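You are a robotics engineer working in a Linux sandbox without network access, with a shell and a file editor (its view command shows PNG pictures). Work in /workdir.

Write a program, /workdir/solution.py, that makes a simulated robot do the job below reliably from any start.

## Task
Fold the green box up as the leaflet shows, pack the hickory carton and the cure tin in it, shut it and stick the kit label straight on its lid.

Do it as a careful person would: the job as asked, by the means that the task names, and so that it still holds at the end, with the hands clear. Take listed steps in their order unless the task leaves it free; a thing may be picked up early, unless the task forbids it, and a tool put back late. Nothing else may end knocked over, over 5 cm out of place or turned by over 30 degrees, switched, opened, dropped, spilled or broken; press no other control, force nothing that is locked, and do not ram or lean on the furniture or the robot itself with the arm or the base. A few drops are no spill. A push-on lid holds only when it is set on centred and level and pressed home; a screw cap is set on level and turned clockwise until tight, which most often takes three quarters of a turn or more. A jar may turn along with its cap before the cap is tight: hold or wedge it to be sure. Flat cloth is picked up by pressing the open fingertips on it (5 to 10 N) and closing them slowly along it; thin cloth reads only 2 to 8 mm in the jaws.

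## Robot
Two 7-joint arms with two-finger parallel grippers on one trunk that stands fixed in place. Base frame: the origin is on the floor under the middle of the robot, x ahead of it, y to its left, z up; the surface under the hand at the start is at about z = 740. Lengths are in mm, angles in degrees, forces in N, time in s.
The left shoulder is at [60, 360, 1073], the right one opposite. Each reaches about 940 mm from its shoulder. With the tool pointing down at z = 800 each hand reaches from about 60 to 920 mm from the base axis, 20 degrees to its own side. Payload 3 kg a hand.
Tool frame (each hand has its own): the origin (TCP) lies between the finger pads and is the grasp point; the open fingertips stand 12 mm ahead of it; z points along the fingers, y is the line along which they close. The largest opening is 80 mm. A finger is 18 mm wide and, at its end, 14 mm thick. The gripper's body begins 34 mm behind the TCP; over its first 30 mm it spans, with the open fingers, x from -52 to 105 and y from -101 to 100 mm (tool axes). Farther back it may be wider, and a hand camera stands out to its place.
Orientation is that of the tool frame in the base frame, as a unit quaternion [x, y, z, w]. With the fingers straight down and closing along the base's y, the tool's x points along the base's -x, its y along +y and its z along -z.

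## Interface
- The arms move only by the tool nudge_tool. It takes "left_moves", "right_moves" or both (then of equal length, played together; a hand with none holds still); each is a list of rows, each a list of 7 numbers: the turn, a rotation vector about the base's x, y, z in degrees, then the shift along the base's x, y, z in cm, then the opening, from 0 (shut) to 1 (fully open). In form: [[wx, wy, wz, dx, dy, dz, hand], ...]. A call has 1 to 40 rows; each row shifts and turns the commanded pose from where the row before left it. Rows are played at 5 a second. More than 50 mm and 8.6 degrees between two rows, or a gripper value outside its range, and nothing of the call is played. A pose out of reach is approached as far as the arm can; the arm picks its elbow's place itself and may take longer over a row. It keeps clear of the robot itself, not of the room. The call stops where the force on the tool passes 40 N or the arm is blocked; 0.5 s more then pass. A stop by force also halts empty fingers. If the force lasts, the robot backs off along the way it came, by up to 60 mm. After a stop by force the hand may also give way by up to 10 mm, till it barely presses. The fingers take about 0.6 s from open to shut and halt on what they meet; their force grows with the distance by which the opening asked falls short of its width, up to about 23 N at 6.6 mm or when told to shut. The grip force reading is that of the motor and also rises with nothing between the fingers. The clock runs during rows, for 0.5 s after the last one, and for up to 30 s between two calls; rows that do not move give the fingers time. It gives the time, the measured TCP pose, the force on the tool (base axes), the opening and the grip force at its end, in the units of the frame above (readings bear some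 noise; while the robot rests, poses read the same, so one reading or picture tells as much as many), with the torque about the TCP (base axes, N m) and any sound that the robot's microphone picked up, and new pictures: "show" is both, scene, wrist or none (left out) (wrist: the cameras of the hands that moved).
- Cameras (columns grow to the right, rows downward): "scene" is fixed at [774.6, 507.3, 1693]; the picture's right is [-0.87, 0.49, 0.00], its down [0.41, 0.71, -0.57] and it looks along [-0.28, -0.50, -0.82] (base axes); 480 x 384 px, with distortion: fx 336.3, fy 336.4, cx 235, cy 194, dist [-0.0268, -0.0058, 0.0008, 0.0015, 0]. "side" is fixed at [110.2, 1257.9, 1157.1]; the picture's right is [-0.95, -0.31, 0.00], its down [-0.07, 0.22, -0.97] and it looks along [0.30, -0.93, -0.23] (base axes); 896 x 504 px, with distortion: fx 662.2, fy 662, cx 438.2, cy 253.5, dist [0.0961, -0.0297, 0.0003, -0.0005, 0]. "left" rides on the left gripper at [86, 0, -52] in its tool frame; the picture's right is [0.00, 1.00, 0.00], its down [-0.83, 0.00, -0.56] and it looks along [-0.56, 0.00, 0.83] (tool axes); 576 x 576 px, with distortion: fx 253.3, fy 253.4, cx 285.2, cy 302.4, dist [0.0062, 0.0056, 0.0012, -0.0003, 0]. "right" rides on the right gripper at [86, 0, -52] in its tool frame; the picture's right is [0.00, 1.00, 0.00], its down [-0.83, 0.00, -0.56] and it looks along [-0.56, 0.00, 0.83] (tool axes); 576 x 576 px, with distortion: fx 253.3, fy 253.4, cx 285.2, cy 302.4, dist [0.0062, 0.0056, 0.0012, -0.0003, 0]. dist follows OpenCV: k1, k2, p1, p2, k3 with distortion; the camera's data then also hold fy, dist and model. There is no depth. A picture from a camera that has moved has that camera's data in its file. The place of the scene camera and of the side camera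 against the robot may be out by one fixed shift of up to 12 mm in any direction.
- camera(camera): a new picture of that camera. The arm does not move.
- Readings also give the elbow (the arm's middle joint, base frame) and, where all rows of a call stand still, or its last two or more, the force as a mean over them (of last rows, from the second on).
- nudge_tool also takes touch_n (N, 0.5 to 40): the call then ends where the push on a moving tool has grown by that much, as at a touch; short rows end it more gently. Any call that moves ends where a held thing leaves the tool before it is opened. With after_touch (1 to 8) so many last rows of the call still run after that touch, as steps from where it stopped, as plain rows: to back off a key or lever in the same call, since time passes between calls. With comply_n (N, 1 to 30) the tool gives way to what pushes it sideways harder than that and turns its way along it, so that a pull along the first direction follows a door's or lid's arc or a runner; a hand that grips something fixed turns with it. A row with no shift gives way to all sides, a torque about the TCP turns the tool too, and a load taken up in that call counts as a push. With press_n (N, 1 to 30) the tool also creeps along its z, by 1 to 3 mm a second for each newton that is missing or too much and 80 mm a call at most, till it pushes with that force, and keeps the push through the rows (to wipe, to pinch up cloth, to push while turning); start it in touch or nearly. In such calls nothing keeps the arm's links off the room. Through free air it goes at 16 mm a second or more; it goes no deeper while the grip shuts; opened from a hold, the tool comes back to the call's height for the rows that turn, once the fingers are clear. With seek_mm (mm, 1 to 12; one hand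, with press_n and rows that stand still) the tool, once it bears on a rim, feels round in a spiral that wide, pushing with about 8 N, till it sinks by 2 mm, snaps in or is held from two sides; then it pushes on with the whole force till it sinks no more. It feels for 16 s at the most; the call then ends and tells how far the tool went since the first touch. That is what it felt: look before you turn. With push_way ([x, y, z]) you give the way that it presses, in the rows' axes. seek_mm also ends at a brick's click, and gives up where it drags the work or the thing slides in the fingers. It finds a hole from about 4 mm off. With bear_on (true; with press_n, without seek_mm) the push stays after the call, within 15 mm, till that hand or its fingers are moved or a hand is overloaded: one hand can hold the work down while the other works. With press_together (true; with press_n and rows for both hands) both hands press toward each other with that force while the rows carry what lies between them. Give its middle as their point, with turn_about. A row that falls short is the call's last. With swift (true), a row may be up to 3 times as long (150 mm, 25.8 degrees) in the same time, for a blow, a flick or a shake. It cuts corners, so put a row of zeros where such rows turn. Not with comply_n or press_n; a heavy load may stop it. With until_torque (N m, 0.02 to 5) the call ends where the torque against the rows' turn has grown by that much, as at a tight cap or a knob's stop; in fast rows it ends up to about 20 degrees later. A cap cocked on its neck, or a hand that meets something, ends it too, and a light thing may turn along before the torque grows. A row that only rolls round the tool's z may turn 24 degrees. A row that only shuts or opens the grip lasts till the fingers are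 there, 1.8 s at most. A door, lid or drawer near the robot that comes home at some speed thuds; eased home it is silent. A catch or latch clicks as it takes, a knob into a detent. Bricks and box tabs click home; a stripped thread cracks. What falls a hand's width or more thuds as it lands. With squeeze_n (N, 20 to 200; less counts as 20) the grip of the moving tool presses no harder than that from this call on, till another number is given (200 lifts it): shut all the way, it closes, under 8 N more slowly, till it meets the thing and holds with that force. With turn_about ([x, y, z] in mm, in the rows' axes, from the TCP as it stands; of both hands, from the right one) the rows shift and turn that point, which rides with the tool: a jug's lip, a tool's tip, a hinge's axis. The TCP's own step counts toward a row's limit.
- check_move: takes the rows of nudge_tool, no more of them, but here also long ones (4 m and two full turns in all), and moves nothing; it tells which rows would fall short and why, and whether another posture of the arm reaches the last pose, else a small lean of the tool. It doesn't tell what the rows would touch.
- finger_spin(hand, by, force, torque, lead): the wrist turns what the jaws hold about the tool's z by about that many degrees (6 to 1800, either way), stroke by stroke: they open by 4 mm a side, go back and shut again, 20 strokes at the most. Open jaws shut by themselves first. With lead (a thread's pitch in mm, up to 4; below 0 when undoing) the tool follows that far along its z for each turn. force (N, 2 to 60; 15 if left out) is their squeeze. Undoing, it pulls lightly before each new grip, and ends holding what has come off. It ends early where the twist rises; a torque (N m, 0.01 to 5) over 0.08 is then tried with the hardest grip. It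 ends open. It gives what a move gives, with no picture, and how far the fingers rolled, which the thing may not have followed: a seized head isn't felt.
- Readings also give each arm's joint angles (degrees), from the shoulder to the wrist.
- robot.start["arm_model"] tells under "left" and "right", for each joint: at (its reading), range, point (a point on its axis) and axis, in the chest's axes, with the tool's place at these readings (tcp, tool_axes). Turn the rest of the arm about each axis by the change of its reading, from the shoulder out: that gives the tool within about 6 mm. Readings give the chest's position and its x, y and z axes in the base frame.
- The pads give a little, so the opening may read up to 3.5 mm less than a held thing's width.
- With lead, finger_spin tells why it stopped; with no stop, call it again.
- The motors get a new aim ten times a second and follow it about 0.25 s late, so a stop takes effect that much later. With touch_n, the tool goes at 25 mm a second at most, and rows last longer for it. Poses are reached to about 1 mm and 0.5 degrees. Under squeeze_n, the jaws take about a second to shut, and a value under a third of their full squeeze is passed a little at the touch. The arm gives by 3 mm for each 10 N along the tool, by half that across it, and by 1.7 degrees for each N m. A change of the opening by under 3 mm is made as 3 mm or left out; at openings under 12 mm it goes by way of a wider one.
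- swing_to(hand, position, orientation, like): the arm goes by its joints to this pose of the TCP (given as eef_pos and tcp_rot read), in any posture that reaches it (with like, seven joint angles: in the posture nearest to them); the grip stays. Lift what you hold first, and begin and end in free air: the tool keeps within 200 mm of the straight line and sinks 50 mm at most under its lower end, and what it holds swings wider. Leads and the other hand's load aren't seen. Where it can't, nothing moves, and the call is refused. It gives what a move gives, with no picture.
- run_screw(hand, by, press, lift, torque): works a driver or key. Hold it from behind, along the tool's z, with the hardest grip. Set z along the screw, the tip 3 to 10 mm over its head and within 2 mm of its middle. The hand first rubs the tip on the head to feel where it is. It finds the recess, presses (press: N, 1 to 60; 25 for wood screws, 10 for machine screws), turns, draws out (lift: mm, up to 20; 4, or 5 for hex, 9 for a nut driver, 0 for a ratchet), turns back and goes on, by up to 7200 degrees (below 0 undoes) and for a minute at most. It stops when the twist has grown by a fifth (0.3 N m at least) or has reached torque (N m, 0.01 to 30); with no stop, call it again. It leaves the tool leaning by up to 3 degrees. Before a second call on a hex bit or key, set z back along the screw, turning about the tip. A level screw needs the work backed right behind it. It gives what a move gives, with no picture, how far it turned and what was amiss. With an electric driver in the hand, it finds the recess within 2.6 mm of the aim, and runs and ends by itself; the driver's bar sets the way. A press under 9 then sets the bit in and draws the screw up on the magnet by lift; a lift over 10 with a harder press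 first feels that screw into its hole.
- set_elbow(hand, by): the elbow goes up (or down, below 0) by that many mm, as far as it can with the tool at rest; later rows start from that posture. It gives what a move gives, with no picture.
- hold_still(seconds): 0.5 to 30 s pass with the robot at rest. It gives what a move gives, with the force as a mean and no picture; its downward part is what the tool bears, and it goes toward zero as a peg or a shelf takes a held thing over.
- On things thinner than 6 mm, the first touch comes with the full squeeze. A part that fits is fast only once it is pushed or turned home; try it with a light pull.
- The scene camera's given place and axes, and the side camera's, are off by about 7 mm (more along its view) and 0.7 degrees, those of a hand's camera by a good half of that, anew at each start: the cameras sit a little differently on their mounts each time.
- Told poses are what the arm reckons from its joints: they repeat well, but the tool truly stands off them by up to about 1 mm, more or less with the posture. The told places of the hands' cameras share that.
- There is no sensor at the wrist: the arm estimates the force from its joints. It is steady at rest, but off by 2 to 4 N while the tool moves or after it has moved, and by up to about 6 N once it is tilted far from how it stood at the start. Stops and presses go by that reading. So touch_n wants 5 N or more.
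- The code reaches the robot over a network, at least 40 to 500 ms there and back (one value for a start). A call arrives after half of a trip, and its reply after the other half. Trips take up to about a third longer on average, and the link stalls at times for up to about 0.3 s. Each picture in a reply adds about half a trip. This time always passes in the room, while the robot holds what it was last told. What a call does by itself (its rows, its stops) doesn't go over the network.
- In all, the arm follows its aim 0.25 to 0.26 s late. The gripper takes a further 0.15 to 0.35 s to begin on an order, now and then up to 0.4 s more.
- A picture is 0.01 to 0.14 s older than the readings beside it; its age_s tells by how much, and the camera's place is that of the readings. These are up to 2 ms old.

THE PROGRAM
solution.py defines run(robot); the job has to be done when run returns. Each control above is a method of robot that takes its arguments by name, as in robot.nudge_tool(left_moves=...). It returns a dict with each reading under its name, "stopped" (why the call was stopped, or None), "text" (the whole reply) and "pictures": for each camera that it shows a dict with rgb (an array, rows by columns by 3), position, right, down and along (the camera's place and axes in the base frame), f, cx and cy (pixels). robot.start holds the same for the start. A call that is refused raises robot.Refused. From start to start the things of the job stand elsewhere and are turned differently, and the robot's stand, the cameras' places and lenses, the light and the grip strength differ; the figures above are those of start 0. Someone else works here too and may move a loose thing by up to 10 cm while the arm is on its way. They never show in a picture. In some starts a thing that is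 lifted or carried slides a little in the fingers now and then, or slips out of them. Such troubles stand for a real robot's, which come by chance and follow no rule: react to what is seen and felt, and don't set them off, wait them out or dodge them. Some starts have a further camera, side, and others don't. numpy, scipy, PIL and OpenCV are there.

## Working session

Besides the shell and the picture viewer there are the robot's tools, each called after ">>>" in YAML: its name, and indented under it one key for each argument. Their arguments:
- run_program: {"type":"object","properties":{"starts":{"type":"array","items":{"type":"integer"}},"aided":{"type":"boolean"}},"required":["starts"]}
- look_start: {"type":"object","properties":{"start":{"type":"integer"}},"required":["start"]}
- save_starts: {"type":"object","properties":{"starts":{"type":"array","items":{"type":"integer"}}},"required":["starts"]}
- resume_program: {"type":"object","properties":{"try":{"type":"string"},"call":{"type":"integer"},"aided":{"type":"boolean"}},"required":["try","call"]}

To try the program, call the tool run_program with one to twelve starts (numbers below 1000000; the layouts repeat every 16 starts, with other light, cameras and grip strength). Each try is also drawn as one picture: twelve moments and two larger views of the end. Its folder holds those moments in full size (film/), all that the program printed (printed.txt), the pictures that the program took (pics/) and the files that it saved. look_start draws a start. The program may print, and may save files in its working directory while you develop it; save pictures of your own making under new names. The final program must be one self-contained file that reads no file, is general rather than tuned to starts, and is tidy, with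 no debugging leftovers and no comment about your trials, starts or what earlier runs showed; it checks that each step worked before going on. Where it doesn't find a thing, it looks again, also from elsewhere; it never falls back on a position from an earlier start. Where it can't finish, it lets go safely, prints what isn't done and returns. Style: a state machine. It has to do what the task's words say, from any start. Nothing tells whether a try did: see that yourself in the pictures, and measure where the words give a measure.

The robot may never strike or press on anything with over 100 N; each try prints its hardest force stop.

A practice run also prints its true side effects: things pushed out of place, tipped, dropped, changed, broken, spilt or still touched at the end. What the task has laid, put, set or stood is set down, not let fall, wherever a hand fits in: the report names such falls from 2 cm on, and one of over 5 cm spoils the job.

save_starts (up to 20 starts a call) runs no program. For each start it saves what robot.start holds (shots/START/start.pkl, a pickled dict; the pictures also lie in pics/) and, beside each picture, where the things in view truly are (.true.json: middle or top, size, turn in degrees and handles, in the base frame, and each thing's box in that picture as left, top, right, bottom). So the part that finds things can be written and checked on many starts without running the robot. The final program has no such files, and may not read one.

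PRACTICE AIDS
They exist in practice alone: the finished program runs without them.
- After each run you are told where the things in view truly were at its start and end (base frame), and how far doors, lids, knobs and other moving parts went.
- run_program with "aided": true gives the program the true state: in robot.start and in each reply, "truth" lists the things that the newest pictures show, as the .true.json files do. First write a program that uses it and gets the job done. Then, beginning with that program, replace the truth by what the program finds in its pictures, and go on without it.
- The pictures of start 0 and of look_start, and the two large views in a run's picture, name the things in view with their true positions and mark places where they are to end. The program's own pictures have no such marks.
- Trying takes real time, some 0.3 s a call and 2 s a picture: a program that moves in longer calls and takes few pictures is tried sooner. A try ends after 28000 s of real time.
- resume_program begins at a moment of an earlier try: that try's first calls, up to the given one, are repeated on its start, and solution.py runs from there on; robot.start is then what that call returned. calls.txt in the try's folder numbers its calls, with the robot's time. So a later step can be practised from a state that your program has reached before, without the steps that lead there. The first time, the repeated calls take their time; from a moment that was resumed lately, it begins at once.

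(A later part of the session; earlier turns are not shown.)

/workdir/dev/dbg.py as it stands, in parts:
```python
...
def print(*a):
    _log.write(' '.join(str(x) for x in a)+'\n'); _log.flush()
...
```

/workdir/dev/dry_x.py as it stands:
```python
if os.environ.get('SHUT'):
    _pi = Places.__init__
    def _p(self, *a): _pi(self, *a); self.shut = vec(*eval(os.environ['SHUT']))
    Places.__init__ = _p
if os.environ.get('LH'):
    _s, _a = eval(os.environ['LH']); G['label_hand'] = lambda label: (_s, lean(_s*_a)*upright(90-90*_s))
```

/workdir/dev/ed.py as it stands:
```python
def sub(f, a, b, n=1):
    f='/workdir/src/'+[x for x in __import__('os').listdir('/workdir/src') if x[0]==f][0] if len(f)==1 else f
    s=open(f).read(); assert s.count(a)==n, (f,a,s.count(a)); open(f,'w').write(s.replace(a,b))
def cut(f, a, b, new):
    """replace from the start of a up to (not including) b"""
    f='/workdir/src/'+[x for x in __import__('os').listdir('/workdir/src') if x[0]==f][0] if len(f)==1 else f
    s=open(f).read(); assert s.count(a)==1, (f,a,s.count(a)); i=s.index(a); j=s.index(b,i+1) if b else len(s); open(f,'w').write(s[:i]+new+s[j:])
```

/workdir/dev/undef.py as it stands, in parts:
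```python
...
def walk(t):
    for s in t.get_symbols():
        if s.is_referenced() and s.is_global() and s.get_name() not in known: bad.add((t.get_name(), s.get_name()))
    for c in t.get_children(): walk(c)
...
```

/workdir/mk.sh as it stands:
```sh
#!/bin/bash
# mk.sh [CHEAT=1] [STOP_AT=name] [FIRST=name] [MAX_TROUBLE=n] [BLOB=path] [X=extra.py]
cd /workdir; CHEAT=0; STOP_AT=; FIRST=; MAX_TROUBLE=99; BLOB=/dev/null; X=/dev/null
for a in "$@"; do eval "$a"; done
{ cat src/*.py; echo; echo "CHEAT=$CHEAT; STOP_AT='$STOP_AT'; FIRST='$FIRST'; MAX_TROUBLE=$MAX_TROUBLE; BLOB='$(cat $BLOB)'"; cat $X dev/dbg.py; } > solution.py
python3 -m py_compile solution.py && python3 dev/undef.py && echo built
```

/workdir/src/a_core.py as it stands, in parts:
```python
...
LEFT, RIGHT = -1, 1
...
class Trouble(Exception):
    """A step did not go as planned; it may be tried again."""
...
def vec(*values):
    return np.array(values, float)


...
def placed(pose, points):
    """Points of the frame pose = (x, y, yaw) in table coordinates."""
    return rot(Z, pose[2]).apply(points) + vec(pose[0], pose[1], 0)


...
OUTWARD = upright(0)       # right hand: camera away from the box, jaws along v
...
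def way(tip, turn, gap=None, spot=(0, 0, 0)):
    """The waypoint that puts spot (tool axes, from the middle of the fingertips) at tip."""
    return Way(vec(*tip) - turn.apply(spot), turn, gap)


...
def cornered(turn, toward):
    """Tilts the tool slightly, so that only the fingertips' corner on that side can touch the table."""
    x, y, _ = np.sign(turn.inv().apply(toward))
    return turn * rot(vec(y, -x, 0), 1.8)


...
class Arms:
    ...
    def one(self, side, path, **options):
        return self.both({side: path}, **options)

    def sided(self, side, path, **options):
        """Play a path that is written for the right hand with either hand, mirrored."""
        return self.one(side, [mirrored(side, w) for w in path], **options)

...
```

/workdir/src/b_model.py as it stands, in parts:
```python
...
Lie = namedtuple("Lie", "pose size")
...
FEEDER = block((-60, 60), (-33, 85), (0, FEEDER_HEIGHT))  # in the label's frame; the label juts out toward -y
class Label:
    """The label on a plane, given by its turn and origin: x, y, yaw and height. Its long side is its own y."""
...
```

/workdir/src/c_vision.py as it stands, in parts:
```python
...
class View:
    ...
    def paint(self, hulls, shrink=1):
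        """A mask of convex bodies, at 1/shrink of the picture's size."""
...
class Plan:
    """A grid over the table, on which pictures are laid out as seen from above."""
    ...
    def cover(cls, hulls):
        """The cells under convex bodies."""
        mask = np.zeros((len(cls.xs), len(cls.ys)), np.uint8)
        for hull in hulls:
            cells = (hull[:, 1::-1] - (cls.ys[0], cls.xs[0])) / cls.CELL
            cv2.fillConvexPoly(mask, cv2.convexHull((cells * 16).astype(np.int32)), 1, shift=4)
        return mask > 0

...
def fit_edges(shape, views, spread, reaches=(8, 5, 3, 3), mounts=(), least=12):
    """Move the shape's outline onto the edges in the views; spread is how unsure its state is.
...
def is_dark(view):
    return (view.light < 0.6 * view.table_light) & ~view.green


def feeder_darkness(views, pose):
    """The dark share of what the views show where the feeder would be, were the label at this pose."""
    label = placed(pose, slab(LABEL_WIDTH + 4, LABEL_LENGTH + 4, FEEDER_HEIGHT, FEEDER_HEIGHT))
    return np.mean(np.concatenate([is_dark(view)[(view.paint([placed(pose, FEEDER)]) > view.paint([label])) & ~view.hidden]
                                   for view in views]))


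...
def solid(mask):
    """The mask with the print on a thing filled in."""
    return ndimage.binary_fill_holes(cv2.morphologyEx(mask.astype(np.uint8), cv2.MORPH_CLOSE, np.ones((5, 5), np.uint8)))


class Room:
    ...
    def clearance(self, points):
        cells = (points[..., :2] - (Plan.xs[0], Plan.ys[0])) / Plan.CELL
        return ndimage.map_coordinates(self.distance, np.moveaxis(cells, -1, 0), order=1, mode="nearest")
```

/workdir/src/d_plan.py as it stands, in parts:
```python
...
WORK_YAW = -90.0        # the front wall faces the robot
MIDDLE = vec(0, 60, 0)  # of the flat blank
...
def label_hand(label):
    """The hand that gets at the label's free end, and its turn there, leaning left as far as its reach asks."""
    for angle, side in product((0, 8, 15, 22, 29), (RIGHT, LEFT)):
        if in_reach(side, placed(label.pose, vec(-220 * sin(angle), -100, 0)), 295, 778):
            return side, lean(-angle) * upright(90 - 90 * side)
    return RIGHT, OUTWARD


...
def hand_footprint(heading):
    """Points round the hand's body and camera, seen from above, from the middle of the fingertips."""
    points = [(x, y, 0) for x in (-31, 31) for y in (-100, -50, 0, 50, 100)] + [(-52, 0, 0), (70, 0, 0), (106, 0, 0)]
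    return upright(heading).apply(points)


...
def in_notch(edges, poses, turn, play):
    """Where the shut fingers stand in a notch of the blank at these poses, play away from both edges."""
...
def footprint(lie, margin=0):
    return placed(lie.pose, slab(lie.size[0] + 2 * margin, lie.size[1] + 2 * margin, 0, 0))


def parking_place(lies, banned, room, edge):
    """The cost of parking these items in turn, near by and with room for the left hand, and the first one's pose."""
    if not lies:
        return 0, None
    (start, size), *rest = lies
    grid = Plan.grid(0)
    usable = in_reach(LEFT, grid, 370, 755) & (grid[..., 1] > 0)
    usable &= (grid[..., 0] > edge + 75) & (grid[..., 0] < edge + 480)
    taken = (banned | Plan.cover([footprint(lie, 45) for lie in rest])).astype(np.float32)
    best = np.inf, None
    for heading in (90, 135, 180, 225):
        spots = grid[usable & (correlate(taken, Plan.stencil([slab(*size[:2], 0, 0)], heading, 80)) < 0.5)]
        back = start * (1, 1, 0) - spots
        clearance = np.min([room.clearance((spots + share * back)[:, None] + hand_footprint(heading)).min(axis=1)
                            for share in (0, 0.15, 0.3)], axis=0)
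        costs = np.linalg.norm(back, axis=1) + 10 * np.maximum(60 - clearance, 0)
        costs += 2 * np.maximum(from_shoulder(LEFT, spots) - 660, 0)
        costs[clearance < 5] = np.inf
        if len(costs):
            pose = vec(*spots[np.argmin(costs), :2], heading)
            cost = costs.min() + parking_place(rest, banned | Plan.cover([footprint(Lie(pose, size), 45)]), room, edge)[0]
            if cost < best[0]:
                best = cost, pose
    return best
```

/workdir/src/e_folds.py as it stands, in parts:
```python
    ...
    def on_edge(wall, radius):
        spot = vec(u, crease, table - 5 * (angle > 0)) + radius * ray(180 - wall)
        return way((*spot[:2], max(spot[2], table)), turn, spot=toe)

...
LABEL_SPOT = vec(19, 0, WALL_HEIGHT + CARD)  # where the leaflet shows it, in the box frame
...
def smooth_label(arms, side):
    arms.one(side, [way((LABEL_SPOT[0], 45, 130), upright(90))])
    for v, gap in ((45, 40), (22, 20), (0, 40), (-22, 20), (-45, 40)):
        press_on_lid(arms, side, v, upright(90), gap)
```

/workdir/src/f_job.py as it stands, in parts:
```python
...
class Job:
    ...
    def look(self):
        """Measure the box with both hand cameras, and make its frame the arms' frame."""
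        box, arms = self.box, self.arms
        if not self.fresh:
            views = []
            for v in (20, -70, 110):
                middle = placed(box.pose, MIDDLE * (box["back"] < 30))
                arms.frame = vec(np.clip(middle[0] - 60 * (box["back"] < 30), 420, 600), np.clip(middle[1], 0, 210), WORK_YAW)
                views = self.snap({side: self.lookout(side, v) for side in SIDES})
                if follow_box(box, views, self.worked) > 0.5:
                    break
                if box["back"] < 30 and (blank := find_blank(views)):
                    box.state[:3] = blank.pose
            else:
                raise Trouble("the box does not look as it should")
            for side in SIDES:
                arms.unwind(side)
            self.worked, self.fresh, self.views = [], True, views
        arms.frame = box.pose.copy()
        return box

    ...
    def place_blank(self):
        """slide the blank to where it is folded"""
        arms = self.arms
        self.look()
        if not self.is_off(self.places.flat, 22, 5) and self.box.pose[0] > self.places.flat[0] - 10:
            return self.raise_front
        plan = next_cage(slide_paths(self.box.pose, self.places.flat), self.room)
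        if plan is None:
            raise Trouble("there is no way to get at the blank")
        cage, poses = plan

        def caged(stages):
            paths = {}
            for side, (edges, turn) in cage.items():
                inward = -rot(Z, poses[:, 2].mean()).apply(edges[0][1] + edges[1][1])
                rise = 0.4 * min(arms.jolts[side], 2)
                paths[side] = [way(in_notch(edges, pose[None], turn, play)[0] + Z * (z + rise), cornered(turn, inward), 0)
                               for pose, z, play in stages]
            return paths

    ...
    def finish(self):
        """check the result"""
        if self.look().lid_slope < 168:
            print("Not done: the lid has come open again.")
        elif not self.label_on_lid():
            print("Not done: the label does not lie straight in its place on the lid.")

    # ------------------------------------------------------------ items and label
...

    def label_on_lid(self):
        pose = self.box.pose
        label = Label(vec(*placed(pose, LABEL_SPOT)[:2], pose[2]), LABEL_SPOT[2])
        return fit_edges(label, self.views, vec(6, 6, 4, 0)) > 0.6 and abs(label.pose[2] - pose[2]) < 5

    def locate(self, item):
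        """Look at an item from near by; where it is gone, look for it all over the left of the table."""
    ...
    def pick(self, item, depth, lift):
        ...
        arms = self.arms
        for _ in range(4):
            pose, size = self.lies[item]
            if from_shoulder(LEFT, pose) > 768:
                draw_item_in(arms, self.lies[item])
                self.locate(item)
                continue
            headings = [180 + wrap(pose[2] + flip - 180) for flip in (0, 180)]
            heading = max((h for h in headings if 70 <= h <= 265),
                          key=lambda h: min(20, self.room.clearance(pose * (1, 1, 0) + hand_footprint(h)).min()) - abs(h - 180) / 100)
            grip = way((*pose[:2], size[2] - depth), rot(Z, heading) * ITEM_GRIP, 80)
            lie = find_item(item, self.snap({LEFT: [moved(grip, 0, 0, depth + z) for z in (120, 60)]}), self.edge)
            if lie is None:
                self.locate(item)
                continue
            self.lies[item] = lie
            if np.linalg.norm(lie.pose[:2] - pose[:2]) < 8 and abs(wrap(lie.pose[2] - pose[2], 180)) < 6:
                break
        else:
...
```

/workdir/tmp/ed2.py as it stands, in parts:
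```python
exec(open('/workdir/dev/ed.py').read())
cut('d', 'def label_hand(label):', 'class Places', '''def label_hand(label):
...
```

```bash
cd /workdir && cat src/e_folds.py
```

```text
# ---------------------------------------------------------------- moves on the box, in its own frame

FRONT_CREASE = vec(0, -HALF_V, CARD / 2)
BACK_CREASE = vec(0, HALF_V, CARD / 2)
LID_CREASE = BACK_CREASE + Z * WALL_HEIGHT
ROLL_V = -28.0  # where a side wall is rolled, clear of the upright lid
FLOOR_HOLDER = rot(X, -40) * FORWARD


def ray(angle):
    """The direction at an angle over the table, from +v toward -v."""
    return vec(0, cos(angle), sin(angle))


def hold_down(arms, side, spot, turn, force):
    """Pin the card to the table with the open fingertips."""
    arms.one(side, [way((*spot, 14), turn, 80)], step=45)
    if not arms.one(side, [way((*spot, -5), turn, 80)], step=2, touch_n=5):
        raise Trouble("no card under the fingers")
    arms.press(side, force, rows=5, bear_on=True)


def pin_floor(arms, v):
    """The left hand pins the floor: the nearer to the front wall, the less that wall levers it up."""
    hold_down(arms, LEFT, (-40, v), FLOOR_HOLDER, 25)


def pinch(arms, side, thickest=8):
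    arms.one(side, [jaws(0)] * 2)
    if not 0.8 < arms.gap(side) < thickest:
        raise Trouble(f"the {HAND[side]} hand has {arms.gap(side):.1f} mm in its jaws")


def unpinch(arms, side, *shifts):
    """Open the jaws, draw the hand back and then shift it, with u counted toward its own side."""
    clear = drawn_back(arms.at(side), 45)
    arms.one(side, [jaws(45)] * 3 + [clear] + [moved(clear, side * u, v, z) for u, v, z in shifts])


def leave_front_wall(arms, side):
    unpinch(arms, side, (0, -35, 15), (150, -35, 45))


def leave_tuck(arms, side):
    unpinch(arms, side, (200, 0, 40))


def pinch_front_wall(arms, side, angle, u=60, tilt=10):
    """Take the front wall from above and stand it upright. Gives the grip."""
    grip = way((u, -HALF_V, 42), lean(tilt) * OUTWARD, 56)
    wall = -HALF_V - 42 * cos(angle) / 2
    arms.sided(side, [way((200, -100, 240), grip.turn, 56), way((u + 15, -100, 140), grip.turn),
                      way((u, wall - 2, 82), grip.turn)], step=35)
    arms.ease_in(side, [mirrored(side, way((u, wall, 42), grip.turn))])
    arms.sided(side, [grip])
    pinch(arms, side)
    return mirrored(side, grip._replace(gap=0))


def carry_box(arms, side, grip, pose):
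    """Slide the pinched box to a pose, which becomes the frame."""
    arms.one(side, [moved(grip, 0, 0, 4)], step=4)
    arms.frame = pose
    arms.one(side, [moved(grip, 0, 0, 4)], step=15, angle=4)
    arms.one(side, [grip], step=2)


def prise_front_wall(arms, angle):
    """Push a corner of the fingers against the edge of the low wall and lift the wall by friction.

    Gives the v of the wall's crease, for the blank slides a little.
    """
    turn, toe, u, crease = lean(10) * cornered(rot(Z, 20) * FORWARD, Y), vec(-9, -14, 0), 15, -HALF_V

    def on_edge(wall, radius):
        spot = vec(u, crease, table - 5 * (angle > 0)) + radius * ray(180 - wall)
        return way((*spot[:2], max(spot[2], table)), turn, spot=toe)

    def toe_now():
        return arms.at(RIGHT).tip + turn.apply(toe)

    arms.one(RIGHT, [way((u, -35, z), turn, 0, toe) for z in (70, 8.5)], step=45)
    arms.one(RIGHT, [way((u, -35, 3.5), turn, spot=toe)], step=4)
    arms.press(RIGHT, 6)
    table = toe_now()[2] - CARD - 0.4
    arms.one(RIGHT, [way((u, v, 12 + 90 * sin(angle)), turn, spot=toe) for v in (-35, -140)])
    pin_floor(arms, 8)
    for _ in range(3):
        radius = WALL_HEIGHT - 5
        arms.one(RIGHT, [on_edge(angle, radius + 14), STILL], step=5)
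        idle = arms.force(RIGHT)[1]
        for _ in range(6):
            arms.one(RIGHT, [on_edge(angle, radius), STILL], step=4, loaded=True)
            push = idle - arms.force(RIGHT)[1]
            if push > 7:
                break
            radius -= max(1.5, 0.7 * (8 - push))
        shift = toe_now()[1] + WALL_HEIGHT * cos(angle) - crease
        crease, radius = crease + shift, radius + shift
        arms.one(RIGHT, [on_edge(wall, radius) for wall in (1, 2, 3, 4, 5.5, 7, *range(9, 46, 3)) if wall > angle],
                 step=4, loaded=True)
        if idle - arms.force(RIGHT)[1] > 3.5:
            arms.one(RIGHT, [on_edge(wall, radius) for wall in range(49, 66, 4)] + [on_edge(55, 85)], step=6, loaded=True)
            return crease
        arms.one(RIGHT, [way((u, crease - 80, z), turn, spot=toe) for z in (45, 12)], step=15)
    raise Trouble("the front wall was not felt to come up")


def fold_front_wall(arms, angle):
    """The left hand pins the floor; the right one bends the front wall far past upright."""
    def behind(wall, off=0):
        edge = vec(55, crease, CARD / 2) + (WALL_HEIGHT + off) * ray(180 - wall) + CARD / 2 * ray(270 - wall)
        turn = rot(X, np.interp(wall, (70, 130), (20, 28))) * FORWARD
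        return way(edge - 10.5 * ray(180 - max(wall, 70)), turn, 0, (-9, 0, 0))

    crease = -HALF_V
    arms.both({LEFT: [way((-130, 60, 240), FORWARD, 80), way((-70, 65, 110), FLOOR_HOLDER)],
               RIGHT: [way((150, -60, 240), FORWARD, 0), way((30, -90, 110), rot(Z, 20) * FORWARD)]}, step=45)
    if angle < 16:
        crease = prise_front_wall(arms, angle * (angle > 5))
    else:
        pin_floor(arms, 8)
    arms.one(RIGHT, [behind(45, 35), behind(13, 25)], step=15)
    arms.one(RIGHT, [behind(wall) for wall in (*range(17, 102, 6), 89, 77, 65, 53, 41)], step=7, loaded=True)
    arms.one(LEFT, [moved(arms.at(LEFT), 0, 0, 10)])
    pin_floor(arms, 32)
    arms.one(RIGHT, [behind(wall) for wall in range(47, 133, 6)], step=7, loaded=True)
    for wall in (145, 151, 156, 160, 163, 166, 169, 172, 175):
        arms.one(RIGHT, [behind(wall), STILL], step=10, loaded=True)
        if arms.at(RIGHT).tip[2] < 23.5 or np.linalg.norm(arms.force(RIGHT)) > 26:
            break
    arms.one(RIGHT, [behind(wall) for wall in range(130, 69, -12)] + [behind(70, 65)], step=15)
    arms.one(LEFT, [way((-60, 50, 110), FLOOR_HOLDER), way((-150, 40, 200), FORWARD)], step=40)


def crease_back_wall(arms, grip):
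    """The left hand pins the lid; the right one lifts the floor by the front wall, about the back crease."""
    def lifted(angle):
        return swung(swung(grip, FRONT_CREASE, X, min(0.75 * angle, 44)), BACK_CREASE, X, -angle)

    holder = lean(17, 180) * upright(180)
    arms.one(LEFT, [way((-70, 215, 110), holder, 80)], step=40)
    hold_down(arms, LEFT, (-70, 215), holder, 21)
    arms.one(RIGHT, [lifted(angle) for angle in np.linspace(0, 77, 19)[1:]], step=14, loaded=True)
    arms.one(RIGHT, [lifted(angle) for angle in range(72, 39, -6)], step=20, loaded=True)
    arms.one(LEFT, [way((-75, 215, 40), holder), way((-220, 210, 170), holder)], step=40)
    arms.one(RIGHT, [lifted(angle) for angle in range(36, -1, -6)], step=20, loaded=True)
    leave_front_wall(arms, RIGHT)


def fold_back_wall(arms, slope):
    """The right hand pins a side flap; the left one draws the lid over by its far edge."""
    def behind(angle):
        turn = rot(X, np.interp(angle, (45, 80, 100, 145), (10, 0, 0, -14))) * FORWARD
        overlap = np.interp(angle, (35, 90), (34, 24))
        spot = vec(-20, HALF_V, 0) + 252 * ray(angle) - overlap * (Z if angle < 90 else ray(angle))
        return way(spot, turn, 0, (9, 0, 0))

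    holder = lean(12) * OUTWARD
    start = moved(behind(slope), 0, 25, 0)
    arms.both({LEFT: [way((-150, 120, 330), FORWARD, 0), moved(start, 0, -10, 75)],
               RIGHT: [way((229, 0, 130), holder, 80)]}, step=45)
    hold_down(arms, RIGHT, (229, 0), holder, 20)
    arms.one(LEFT, [start, behind(slope)], step=20)
    arms.one(LEFT, [behind(angle) for angle in np.linspace(slope, 156, 24)[1:]], step=28, loaded=True)
    arms.one(LEFT, [behind(angle) for angle in range(145, 49, -8)] + [moved(behind(49), 0, 0, 110)], step=36)
    arms.one(RIGHT, [way((230, 0, 120), holder)], step=40)


def fold_back_ear(arms, side, wall):
    """One finger goes behind the ear and takes it in, past its place."""
    def behind(ear, off=0):
        tilt = wall if off else np.interp(ear, (0, 90, 150), (min(wall + 14, 90), wall, 39))
        spot = BACK_CREASE + WALL_U * X + rot(X, tilt).apply(42 * Y + rot(Y, -ear).apply((50, 0, -10 - off)))
        leaning = lean(np.interp(ear, (50, 110), (35, 24)), np.interp(ear, (30, 95), (0, -30)))
        return way(spot, leaning * upright(np.interp(ear, (5, 95), (0, -90))), 70, (0, -42, 0))

    start = behind(0, 14)
    arms.sided(side, [moved(start, 45, 0, 130), moved(start, 45, 0, 20), start], step=35)
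    arms.sided(side, [behind(ear) for ear in range(10, 161, 10)], step=15, angle=8.5, loaded=True)
    arms.sided(side, [behind(ear) for ear in range(135, 78, -14)] + [moved(behind(80), 25, -15, 60)], step=20)


def fold_front_ear(arms, side):
    def before(ear, off=0):
        normal = rot(Z, ear).apply(-Y)
        spot = vec(WALL_U, -HALF_V, 42) + rot(Z, ear).apply(46 * X)
        return way(spot + normal * (CARD / 2 + finger_extent(FORWARD, normal) + off), lean(12) * FORWARD, 0)

    start = before(-40, 8)
    arms.sided(side, [moved(start, 20, 0, 75), moved(start, 0, 0, 45), start], step=35)
    arms.sided(side, [before(ear) for ear in range(-30, 161, 10)], step=15, loaded=True)
    arms.sided(side, [before(ear) for ear in range(144, 79, -16)] + [moved(before(80), 30, 0, 80)], step=25)


def raise_side_flap(arms, side, grip, wall_is_loose):
    """The other hand tips the box by the front wall, so that a finger gets under the flap and creases it."""
    def under(u, v, z, tilt=40):
        return way((u, v, z), lean(tilt) * FORWARD, 80, (0, -40, 0))

    def swing(angle):
        return under(HALF_U + 118 * cos(angle), np.interp(angle, (20, 70), (-35, -5)), CARD / 2 + 118 * sin(angle),
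                     np.interp(angle, (20, 90), (40, 15)))

    arms.sided(side, [under(275, -35, 130), under(275, -35, 14)], step=35)
    tipped = swung(swung(grip, FRONT_CREASE, X, 24 * wall_is_loose), HALF_V * Y, X, -24)
    arms.one(-side, [tipped], step=15)
    arms.sided(side, [under(226, -35, 14)], step=15)
    arms.one(-side, [grip], step=10)
    arms.press(-side, 10, bear_on=True)
    arms.sided(side, [swing(angle) for angle in range(14, 95, 8)], step=20, loaded=True)
    arms.sided(side, [swing(angle) for angle in range(85, 39, -9)] + [moved(swing(40), 30, 0, 70)], step=25)


def astride_wall(u, z, tilt, gap):
    """The jaws astride a side wall, the outer finger's inner face at u."""
    return way((u, ROLL_V, z), lean(tilt) * FORWARD, gap, (0, -gap / 2, 0))


def behind_flap(u, z):
    """The back of the inner finger at (u, z)."""
    return way((u, ROLL_V, z), lean(14) * FORWARD, 42, (0, 35, 0))


def over_wall(angle):
    """Behind the inner wall where it stands at an angle over the side wall's top."""
    radius = np.interp(angle, (20, 80), (42, 48))
    return behind_flap(104 - radius * cos(angle), 68 + radius * sin(angle))


def curl_side_flap(arms, side, slope):
    """Push the sloping flap up with the back of a finger, and begin to roll its end over the ears."""
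    def up(angle):
        radius = np.interp(angle, (30, 70), (123, 114))
        return behind_flap(HALF_U + radius * cos(angle), CARD / 2 + radius * sin(angle))

    start = up(min(slope, 38) - 8)
    arms.sided(side, [behind_flap(255, 170), behind_flap(255, start.tip[2] + 8), moved(start, 14, 0, 0)], step=35)
    arms.sided(side, [up(angle) for angle in np.linspace(min(slope, 38) - 8, 90, 10)], step=16, loaded=True)
    arms.sided(side, [over_wall(angle) for angle in (80, 70, 60, 50, 40)], step=10, loaded=True)


def gather_side_flap(arms, side):
    """Draw a flap that is curled already, but has sprung open, back over the ears."""
    arms.sided(side, [behind_flap(245, 170), behind_flap(125, 130), behind_flap(125, 90)], step=35)
    arms.sided(side, [behind_flap(118, 68), behind_flap(90, 66), behind_flap(66, 66)], step=8, loaded=True)


def seat_side_wall(arms, side):
    """Close the jaws on the curled flap and press it down. Gives True where its tabs are home."""
    def play(*keys):
        arms.sided(side, [w for key in keys for w in (astride_wall(*key), STILL)], step=6, loaded=True, giving=True)

    arms.sided(side, [over_wall(20), over_wall(12), astride_wall(112, 45, 10, 42), astride_wall(112, 34, 0, 42)],
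               step=7, loaded=True)
    clicks = arms.clicks
    for outer in (110, 111.5, 108.5, 110):
        # Leaning inward, the inner finger lifts the wall, so that its tabs ride over the floor.
        play((113, 30, -8, 32), (113, 30, -10, 24), (113, 30, -10, 19), (112, 30, -8, 14))
        play((outer + 1, 30, -4, 10), (outer, 28, 0, 10))
        if arms.gap(side) < 11:
            arms.press(side, 22, rows=8, giving=True)
            play((outer + 2, arms.at(side).tip[2] + 5, 0, 14))
            arms.press(side, 16, rows=6, giving=True)
            if arms.clicks > clicks or 19 < arms.at(side).tip[2] < 22.4:
                return True
    return False


def leave_side_wall(arms, side):
    arms.one(side, [moved(arms.at(side), 0, 0, 10)] + [jaws(28)] * 2, giving=True)
    arms.sided(side, [astride_wall(119, 100, 0, 28), way((220, -40, 170), FORWARD)])


def on_tuck(back, slope, tuck, gap, u=0):
    """Astride the tuck flap, for given angles of the back wall, the lid over the table and the tuck."""
    spot = BACK_CREASE + u * X + WALL_HEIGHT * ray(back) + LID_LENGTH * ray(slope) + 34 * ray(slope + tuck)
    return way(spot, rot(X, max(slope + tuck, 72) - 90) * OUTWARD, gap)


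def hold_by_tuck(arms, side, box, back, slope, u=0):
    """Pinch the tuck, bring the back wall and the lid to the given angles and lean on them."""
    now, goal = vec(box["back"], box.lid_slope, box["tuck"]), vec(back, slope, 0)
    start = on_tuck(*now, 64, u)
    above = drawn_back(start, 50)
    arms.sided(side, [way((220, 40, 310), OUTWARD, 64), way((u + 40, above.tip[1] - 20, 290), above.turn), above, start],
               step=35)
    pinch(arms, side)
    steps = int(np.abs(goal - now).max() / 5) + 2
    arms.sided(side, [on_tuck(*angles, 0, u) for angles in np.linspace(now, goal, steps)[1:]], step=15)
    arms.press(side, 7, bear_on=True)


def fold_wing(arms, side, slope):
    """Hook the wing, take it round to the lid's inner face and squeeze it flat there."""
    tilt = rot(X, slope - 90)

    def hooked(wing):
        radius, finger = (46, 49) if wing < 90 else (np.interp(wing, (90, 120), (32, 44)), 35)
        spot = LID_CREASE + LID_U * X + tilt.apply(rot(Z, -wing).apply((radius, CARD / 2, 76)))
        return way(spot, tilt * lean(np.interp(wing, (60, 120), (55, 74))) * OUTWARD, 70, (0, finger, 0))

    def astride(u, gap):
        return way(LID_CREASE + LID_U * X + tilt.apply((u, -2, 76)), hooked(128).turn, gap)

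    start, clear = hooked(-14), way((260, 40, 280), OUTWARD)
    arms.sided(side, [clear, moved(start, 70, 0, 50), moved(start, 40, 0, 0), start], step=35, angle=8.5)
    arms.sided(side, [hooked(wing) for wing in (0, 15, 30, 45, 60, 75, 89, 100, 114, 128)], step=12, loaded=True)
    for gap in (40, 22, 11):
        arms.sided(side, [astride(-27, gap), STILL, STILL], step=12, loaded=True)
    arms.sided(side, [astride(-27, 60), STILL, STILL, astride(20, 60), astride(80, 60)], step=12)
    arms.sided(side, [clear], step=35, angle=8.5)


def fold_tuck(arms, side, u):
    """With the tuck in the jaws, lay the lid back under it until the crease is bent past square."""
    arms.sided(side, [on_tuck(90, 88 - 66 * t, 106 * t, 0, u) for t in np.linspace(0, 1, 21)[1:]], step=20, loaded=True)
    arms.sided(side, [on_tuck(90, 22 + 43 * t, 106 - 56 * min(1, 1.3 * t), 0, u) for t in np.linspace(0, 1, 9)[1:]],
               step=20, loaded=True)


def shut_lid(arms, slope, tuck):
    """The left hand bends the tuck under and steers it in behind the front wall; the right one backs the box."""
    def driving(lid, flap, tilt, gap=None):
        corner, turn = LID_CREASE + LID_LENGTH * ray(lid), rot(X, tilt) * OUTWARD
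        outer = corner + CARD / 2 * ray(lid + flap - 90)
        if gap is None:
            normal = ray(lid - 90)
            gap = (corner + CARD / 2 * normal - outer - 35 * ray(lid + flap)) @ normal / (ray(tilt) @ normal)
        extra = 14 if lid + flap < 179 + tilt else 0
        return way(outer + (35 + extra) * ray(lid + flap), turn, gap, (0, gap / 2 + extra, 0))

    def drive(old, new, steps):
        keys = np.linspace(old, new, steps + 1)[1:]
        keys[:, 0] = np.maximum(keys[:, 0], slope)
        arms.sided(LEFT, [driving(*key) for key in keys], step=8, loaded=True, giving=True)

    def on_lid(lid, gap, tilt):
        spot = LID_CREASE + 86 * ray(lid) + CARD / 2 * ray(lid - 90)
        return way(spot, rot(X, tilt) * OUTWARD, gap, (0, -gap / 2, 0))

    backstop = rot(Y, 22) * rot(X, -32) * upright(90)
    start = driving(slope, tuck - 15, 0, 70)
    arms.one(RIGHT, [way((330, 60, 200), upright(45), 80)], step=35)
    arms.sided(LEFT, [way((200, 20, 320), OUTWARD, 70), moved(start, 0, 0, 45), start], step=35)
    drive((slope, tuck - 15, 0, 70), (slope, tuck, 0, 70), 2)
    drive((slope, tuck, 0, 70), (88, tuck + 10, 0, 70), 5)
    drive((88, tuck + 10, 0, 70), (100, 78, 0, 70), 5)
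    drive((100, 80, 0, 70), (122, 88, 12, 70), 5)
    arms.one(RIGHT, [way(spot, backstop) for spot in ((180, 105, 140), (100, 105, 70), (40, 100, 41), (40, 75, 41))])
    drive((122, 88, 12, 70), (130, 95, 15, 56), 4)
    drive((130, 95, 15), (140, 115, 20), 5)
    drive((140, 115, 20), (149, 115, 25), 3)
    drive((149, 115, 25), (157, 115, 28), 3)
    drive((157, 115, 28), (164, 110, 28), 3)
    arms.sided(LEFT, [on_lid(*key) for key in np.linspace((165, 52, 28), (167, 70, 24), 5)], step=8, loaded=True)
    arms.sided(LEFT, [on_lid(171, 70, 20), on_lid(175, 70, 16), on_lid(179, 70, 12)], step=6, loaded=True)
    arms.one(RIGHT, [way((40, 100, 45), backstop), way((180, 105, 140), backstop), way((260, 60, 220), upright(45))])
    arms.press(LEFT, 12, rows=8)
    arms.sided(LEFT, [way((0, -75, 120), OUTWARD), way((60, -75, 200), OUTWARD)], step=20)


# ---------------------------------------------------------------- moves with the other things

ITEM_GRIP = lean(-8) * OUTWARD
LABEL_SPOT = vec(19, 0, WALL_HEIGHT + CARD)  # where the leaflet shows it, in the box frame
LABEL_SLOPE = rot(X, -58)                    # of the label as it hangs from the tilted jaws
PRESSER = rot(X, -29) * upright(90)


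def draw_item_in(arms, lie):
    """On the table: press on an item that lies too far out to be gripped, and slide it toward the left shoulder."""
    inward = SHOULDER[LEFT] - lie.pose[:2]
    heading = np.degrees(np.arctan2(inward[1], inward[0]))
    top = way((*lie.pose[:2] + 10 * unit(inward), lie.size[2]), lean(20, heading) * upright(heading), 20)
    arms.one(LEFT, [drawn_in(LEFT, moved(top, 0, 0, 120), 740), moved(top, 0, 0, 25)])
    if arms.one(LEFT, [moved(top, 0, 0, -5)], step=3, touch_n=6):
        arms.press(LEFT, 8, rows=0, path=[drawn_in(LEFT, arms.at(LEFT), 715)], step=8)
    arms.one(LEFT, [drawn_in(LEFT, moved(arms.at(LEFT), 0, 0, 80), 760)])


def over_feeder(side, level, gap=None):
    """In the label's frame: from where the hand's camera sees the label."""
    return way((-30 * side, 0, 205), level, gap)


def peel_label(arms, side, level):
    """In the label's frame: hook its free end up with the top of a finger pad, pinch it and peel it off."""
    def astride(v, z, gap=80):
        tilt = np.interp(z, (55, 70), (18 + 1.4 * sag, 13))
        return way((0, v, z - sag), rot(X, tilt) * level, gap, (0, side * gap / 2, 0))

    sag = 9 * abs(level.apply(X)[2])  # of a fingertip's corner, where the hand leans
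    arms.one(side, [astride(-68, 130), astride(-68, 90)])
    arms.ease_in(side, [astride(-68, 70), astride(-66, 55), astride(-46, 55)])
    arc = (-46, 63), (-44, 69.5), (-40, 76.5), (-34.5, 82.5), (-28, 87)
    arms.one(side, [astride(*spot) for spot in arc], step=3, loaded=True)
    arms.one(side, [astride(-28, 87, gap) for gap in (*range(72, -1, -8), 0)])
    arms.one(side, [astride(-24, 104, 0)], step=4)
    arms.one(side, [astride(-12, 140, 0)], step=6)
    arms.one(side, [astride(0, 180, 0), over_feeder(side, level)], step=10)


def press_on_lid(arms, side, v, turn, gap, stay=False):
    """Press the label on the lid with the fingertips."""
    u = LABEL_SPOT[0]
    arms.one(side, [way((u, v, 85), turn, gap), STILL, way((u, v, 73), turn)], step=25)
    if not arms.one(side, [way((u, v, 56), turn)], step=3, touch_n=6):
        raise Trouble("no lid under the fingers")
    arms.press(side, 10, bear_on=stay)
    if not stay:
        arms.one(side, [way((u, v, 85), turn)], step=15)


def offer_label(arms, side, level):
    """Bring the label over the lid, sloping down toward its back edge."""
    u = LABEL_SPOT[0]
    arms.one(side, [way((u, 0, 260), level)], step=20)
    arms.unwind(side)
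    arms.one(side, [way((u, 0, z), rot(X, 45) * level) for z in (200, 170)], step=20)


def lay_label(arms, side, held):
    """Set the label's far edge on the lid, have the other hand press it there and slide out from under it.

    held is the label's pose in its own plane, from the fingertips.
    """
    level, turn = upright(90 - 90 * side), rot(ray(45), -held[2]) * arms.at(side).turn
    aside, along, _ = local(held, vec(0, 0, 0))
    edge, free_length = LABEL_SPOT + vec(aside, LABEL_LENGTH / 2, 0), LABEL_LENGTH / 2 - along

    def lowered(angle, short=0):
        return way(edge + (free_length - short) * ray(180 - angle), turn, 0)

    arms.one(-side, [way((LABEL_SPOT[0], 90, 125), PRESSER)])
    arms.one(side, [moved(lowered(52, -2), 0, 0, 20), lowered(52, -2)], step=6)
    arms.one(side, [lowered(45), lowered(38), lowered(30, 0.5), lowered(22, 1), lowered(17, 2), lowered(12, 3)], step=4)
    press_on_lid(arms, -side, 42, PRESSER, 0, stay=True)
    arms.one(side, [jaws(20)] * 3)
    arms.one(side, [way((edge[0], -75, 88), turn)], step=3)
    arms.one(side, [way((edge[0], -82, 105), rot(X, 35) * level), way((side * 160, -62, 115), level),
                    way((side * 280, 0, 240), level)])
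    arms.one(-side, [moved(arms.at(-side), 0, 0, 20)])


def smooth_label(arms, side):
    arms.one(side, [way((LABEL_SPOT[0], 45, 130), upright(90))])
    for v, gap in ((45, 40), (22, 20), (0, 40), (-22, 20), (-45, 40)):
        press_on_lid(arms, side, v, upright(90), gap)
```

```bash
cd /workdir && python3 - <<'EOF'
exec(open('/workdir/dev/ed.py').read())
sub('f', '''        self.look()
        self.fresh = False
        smooth_label(self.arms, -label_hand(self.label)[0])
''', '''        self.look()
        self.fresh = False
        if not self.label_on_lid():
            raise Trouble("the label is not seen on the lid")
        smooth_label(self.arms, -label_hand(self.label)[0])
''')
sub('f', '''        if self.look().lid_slope < 168:
            print("Not done: the lid has come open again.")
        elif not self.label_on_lid():
            print("Not done: the label does not lie straight in its place on the lid.")
''', '''        box, label = self.look(), self.label_on_lid()
        if box.lid_slope < 168:
            print("Not done: the lid has come open again.")
        elif not label or abs(label.pose[2] - box.pose[2]) > 5:
            print("Not done: the label does not lie straight in its place on the lid.")
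''')
sub('f', '''    def label_on_lid(self):
        pose = self.box.pose
        label = Label(vec(*placed(pose, LABEL_SPOT)[:2], pose[2]), LABEL_SPOT[2])
        return fit_edges(label, self.views, vec(6, 6, 4, 0)) > 0.6 and abs(label.pose[2] - pose[2]) < 5
''', '''    def label_on_lid(self):
        """The label as the last look shows it on the lid; None if it is not near its place there."""
        pose = self.box.pose
        label = Label(vec(*placed(pose, LABEL_SPOT)[:2], pose[2]), LABEL_SPOT[2])
        return label if fit_edges(label, self.views, vec(6, 6, 4, 0)) > 0.4 else None
''')
sub('f', '''                middle = placed(box.pose, MIDDLE * (box["back"] < 30))
                arms.frame = vec(np.clip(middle[0] - 60 * (box["back"] < 30), 420, 600), np.clip(middle[1], 0, 210), WORK_YAW)
''', '''                low = box["back"] < 30
                x, y, _ = placed(box.pose, MIDDLE * low)
                arms.frame = vec(np.clip(x - 60 * low, 420, 600), np.clip(y, 0, 210), WORK_YAW)
''')
sub('f', '''                return [way(in_notch''', '''XX''', 0) if False else None
sub('f', '''                paths[side] = [way(in_notch(edges, pose[None], turn, play)[0] + Z * (z + rise), cornered(turn, inward), 0)
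                               for pose, z, play in stages]
''', '''                tips = [in_notch(edges, pose[None], turn, play)[0] + Z * (z + rise) for pose, z, play in stages]
                paths[side] = [way(tip, cornered(turn, inward), 0) for tip in tips]
''')
sub('f', '''            heading = max((h for h in headings if 70 <= h <= 265),
                          key=lambda h: min(20, self.room.clearance(pose * (1, 1, 0) + hand_footprint(h)).min()) - abs(h - 180) / 100)
''', '''            room = {h: self.room.clearance(pose * (1, 1, 0) + hand_footprint(h)).min() for h in headings}
            heading = max((h for h in headings if 70 <= h <= 265), key=lambda h: min(20, room[h]) - abs(h - 180) / 100)
''')
sub('c', '''    return np.mean(np.concatenate([is_dark(view)[(view.paint([placed(pose, FEEDER)]) > view.paint([label])) & ~view.hidden]
                                   for view in views]))
''', '''    shows = {view: (view.paint([placed(pose, FEEDER)]) > view.paint([label])) & ~view.hidden for view in views}
    return np.mean(np.concatenate([is_dark(view)[shows[view]] for view in views]))
''')
sub('c', '''    return ndimage.binary_fill_holes(cv2.morphologyEx(mask.astype(np.uint8), cv2.MORPH_CLOSE, np.ones((5, 5), np.uint8)))
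''', '''    closed = cv2.morphologyEx(mask.astype(np.uint8), cv2.MORPH_CLOSE, np.ones((5, 5), np.uint8))
    return ndimage.binary_fill_holes(closed)
''')
sub('d', '''            cost = costs.min() + parking_place(rest, banned | Plan.cover([footprint(Lie(pose, size), 45)]), room, edge)[0]
''', '''            parked = Plan.cover([footprint(Lie(pose, size), 45)])
            cost = costs.min() + parking_place(rest, banned | parked, room, edge)[0]
''')
sub('e', '''            arms.one(RIGHT, [on_edge(wall, radius) for wall in range(49, 66, 4)] + [on_edge(55, 85)], step=6, loaded=True)
''', '''            arms.one(RIGHT, [on_edge(wall, radius) for wall in range(49, 66, 4)] + [on_edge(55, 85)],
                     step=6, loaded=True)
''')
sub('e', '''    arms.sided(side, [way((220, 40, 310), OUTWARD, 64), way((u + 40, above.tip[1] - 20, 290), above.turn), above, start],
               step=35)
''', '''    approach = [way((220, 40, 310), OUTWARD, 64), way((u + 40, above.tip[1] - 20, 290), above.turn)]
    arms.sided(side, approach + [above, start], step=35)
''')
EOF
awk 'length>120 {print FILENAME": "FNR}' src/*.py; ./mk.sh; python3 -m pyflakes src/*.py 2>/dev/null | head -3; cat dev/undef.py; python3 dev/dry.py 15 | tail -5
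```

```text
built
"""names that are used but never defined"""
import symtable, builtins, sys
src = open('/workdir/solution.py').read(); top = symtable.symtable(src, 's', 'exec')
known = {s.get_name() for s in top.get_symbols() if s.is_assigned() or s.is_imported() or s.is_namespace()} | set(dir(builtins))
bad = set()
def walk(t):
    for s in t.get_symbols():
        if s.is_referenced() and s.is_global() and s.get_name() not in known: bad.add((t.get_name(), s.get_name()))
    for c in t.get_children(): walk(c)
walk(top)
if bad: print('UNDEFINED', bad); sys.exit(1)Traceback (most recent call last):
  File "/workdir/dev/dry.py", line 72, in <module>
    G['print'] = lambda *a: 'clearly' in a[0] or print(*a); job.run(job.clear_table); print('layout', k, 'calls', r.n, 'rows', r.rows, 'swings', r.swings, 'time %.0f' % r.r['time_s'])
                                                            ~~~~~~~^^^^^^^^^^^^^^^^^
  File "sol", line 1609, in run
  File "/workdir/dev/dry.py", line 70, in g
    return f(self)
  File "sol", line 1983, in finish
AttributeError: 'bool' object has no attribute 'pose'
```

```bash
cd /workdir && grep -n "label_on_lid" dev/*.py; python3 - <<'EOF'
import re,glob
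src=''.join(open(f).read() for f in sorted(glob.glob('/workdir/src/*.py')))
import ast
t=ast.parse(src)
names=set()
for n in ast.walk(t):
    if isinstance(n,(ast.FunctionDef,ast.ClassDef)): names.add(n.name)
for n in t.body:
    if isinstance(n,ast.Assign):
        for x in n.targets:
            for y in ast.walk(x):
                if isinstance(y,ast.Name): names.add(y.id)
for n in sorted(names):
    if len(re.findall(r'\b'+n+r'\b',src))<2: print('unused',n)
# unused params / locals
for f in ast.walk(t):
    if isinstance(f,ast.FunctionDef):
        loads={x.id for x in ast.walk(f) if isinstance(x,ast.Name) and isinstance(x.ctx,ast.Load)}
        stores={x.id for x in ast.walk(f) if isinstance(x,ast.Name) and isinstance(x.ctx,ast.Store)}|{a.arg for a in f.args.args}
        u=[s for s in stores-loads if not s.startswith('_') and s not in('self','cls')]
        if u: print(f.name,u)
attrs=set(re.findall(r'self\.(\w+)\s*(?:,|=)',src))
for a in attrs:
    if len(re.findall(r'\.'+a+r'\b',src))<2: print('attr',a)
EOF
```

```text
dev/dry.py:14:Job.snap = snap; Job.label_on_lid = lambda self: self.visits[self.press_label] > 0
unused __getitem__
unused __setitem__
```

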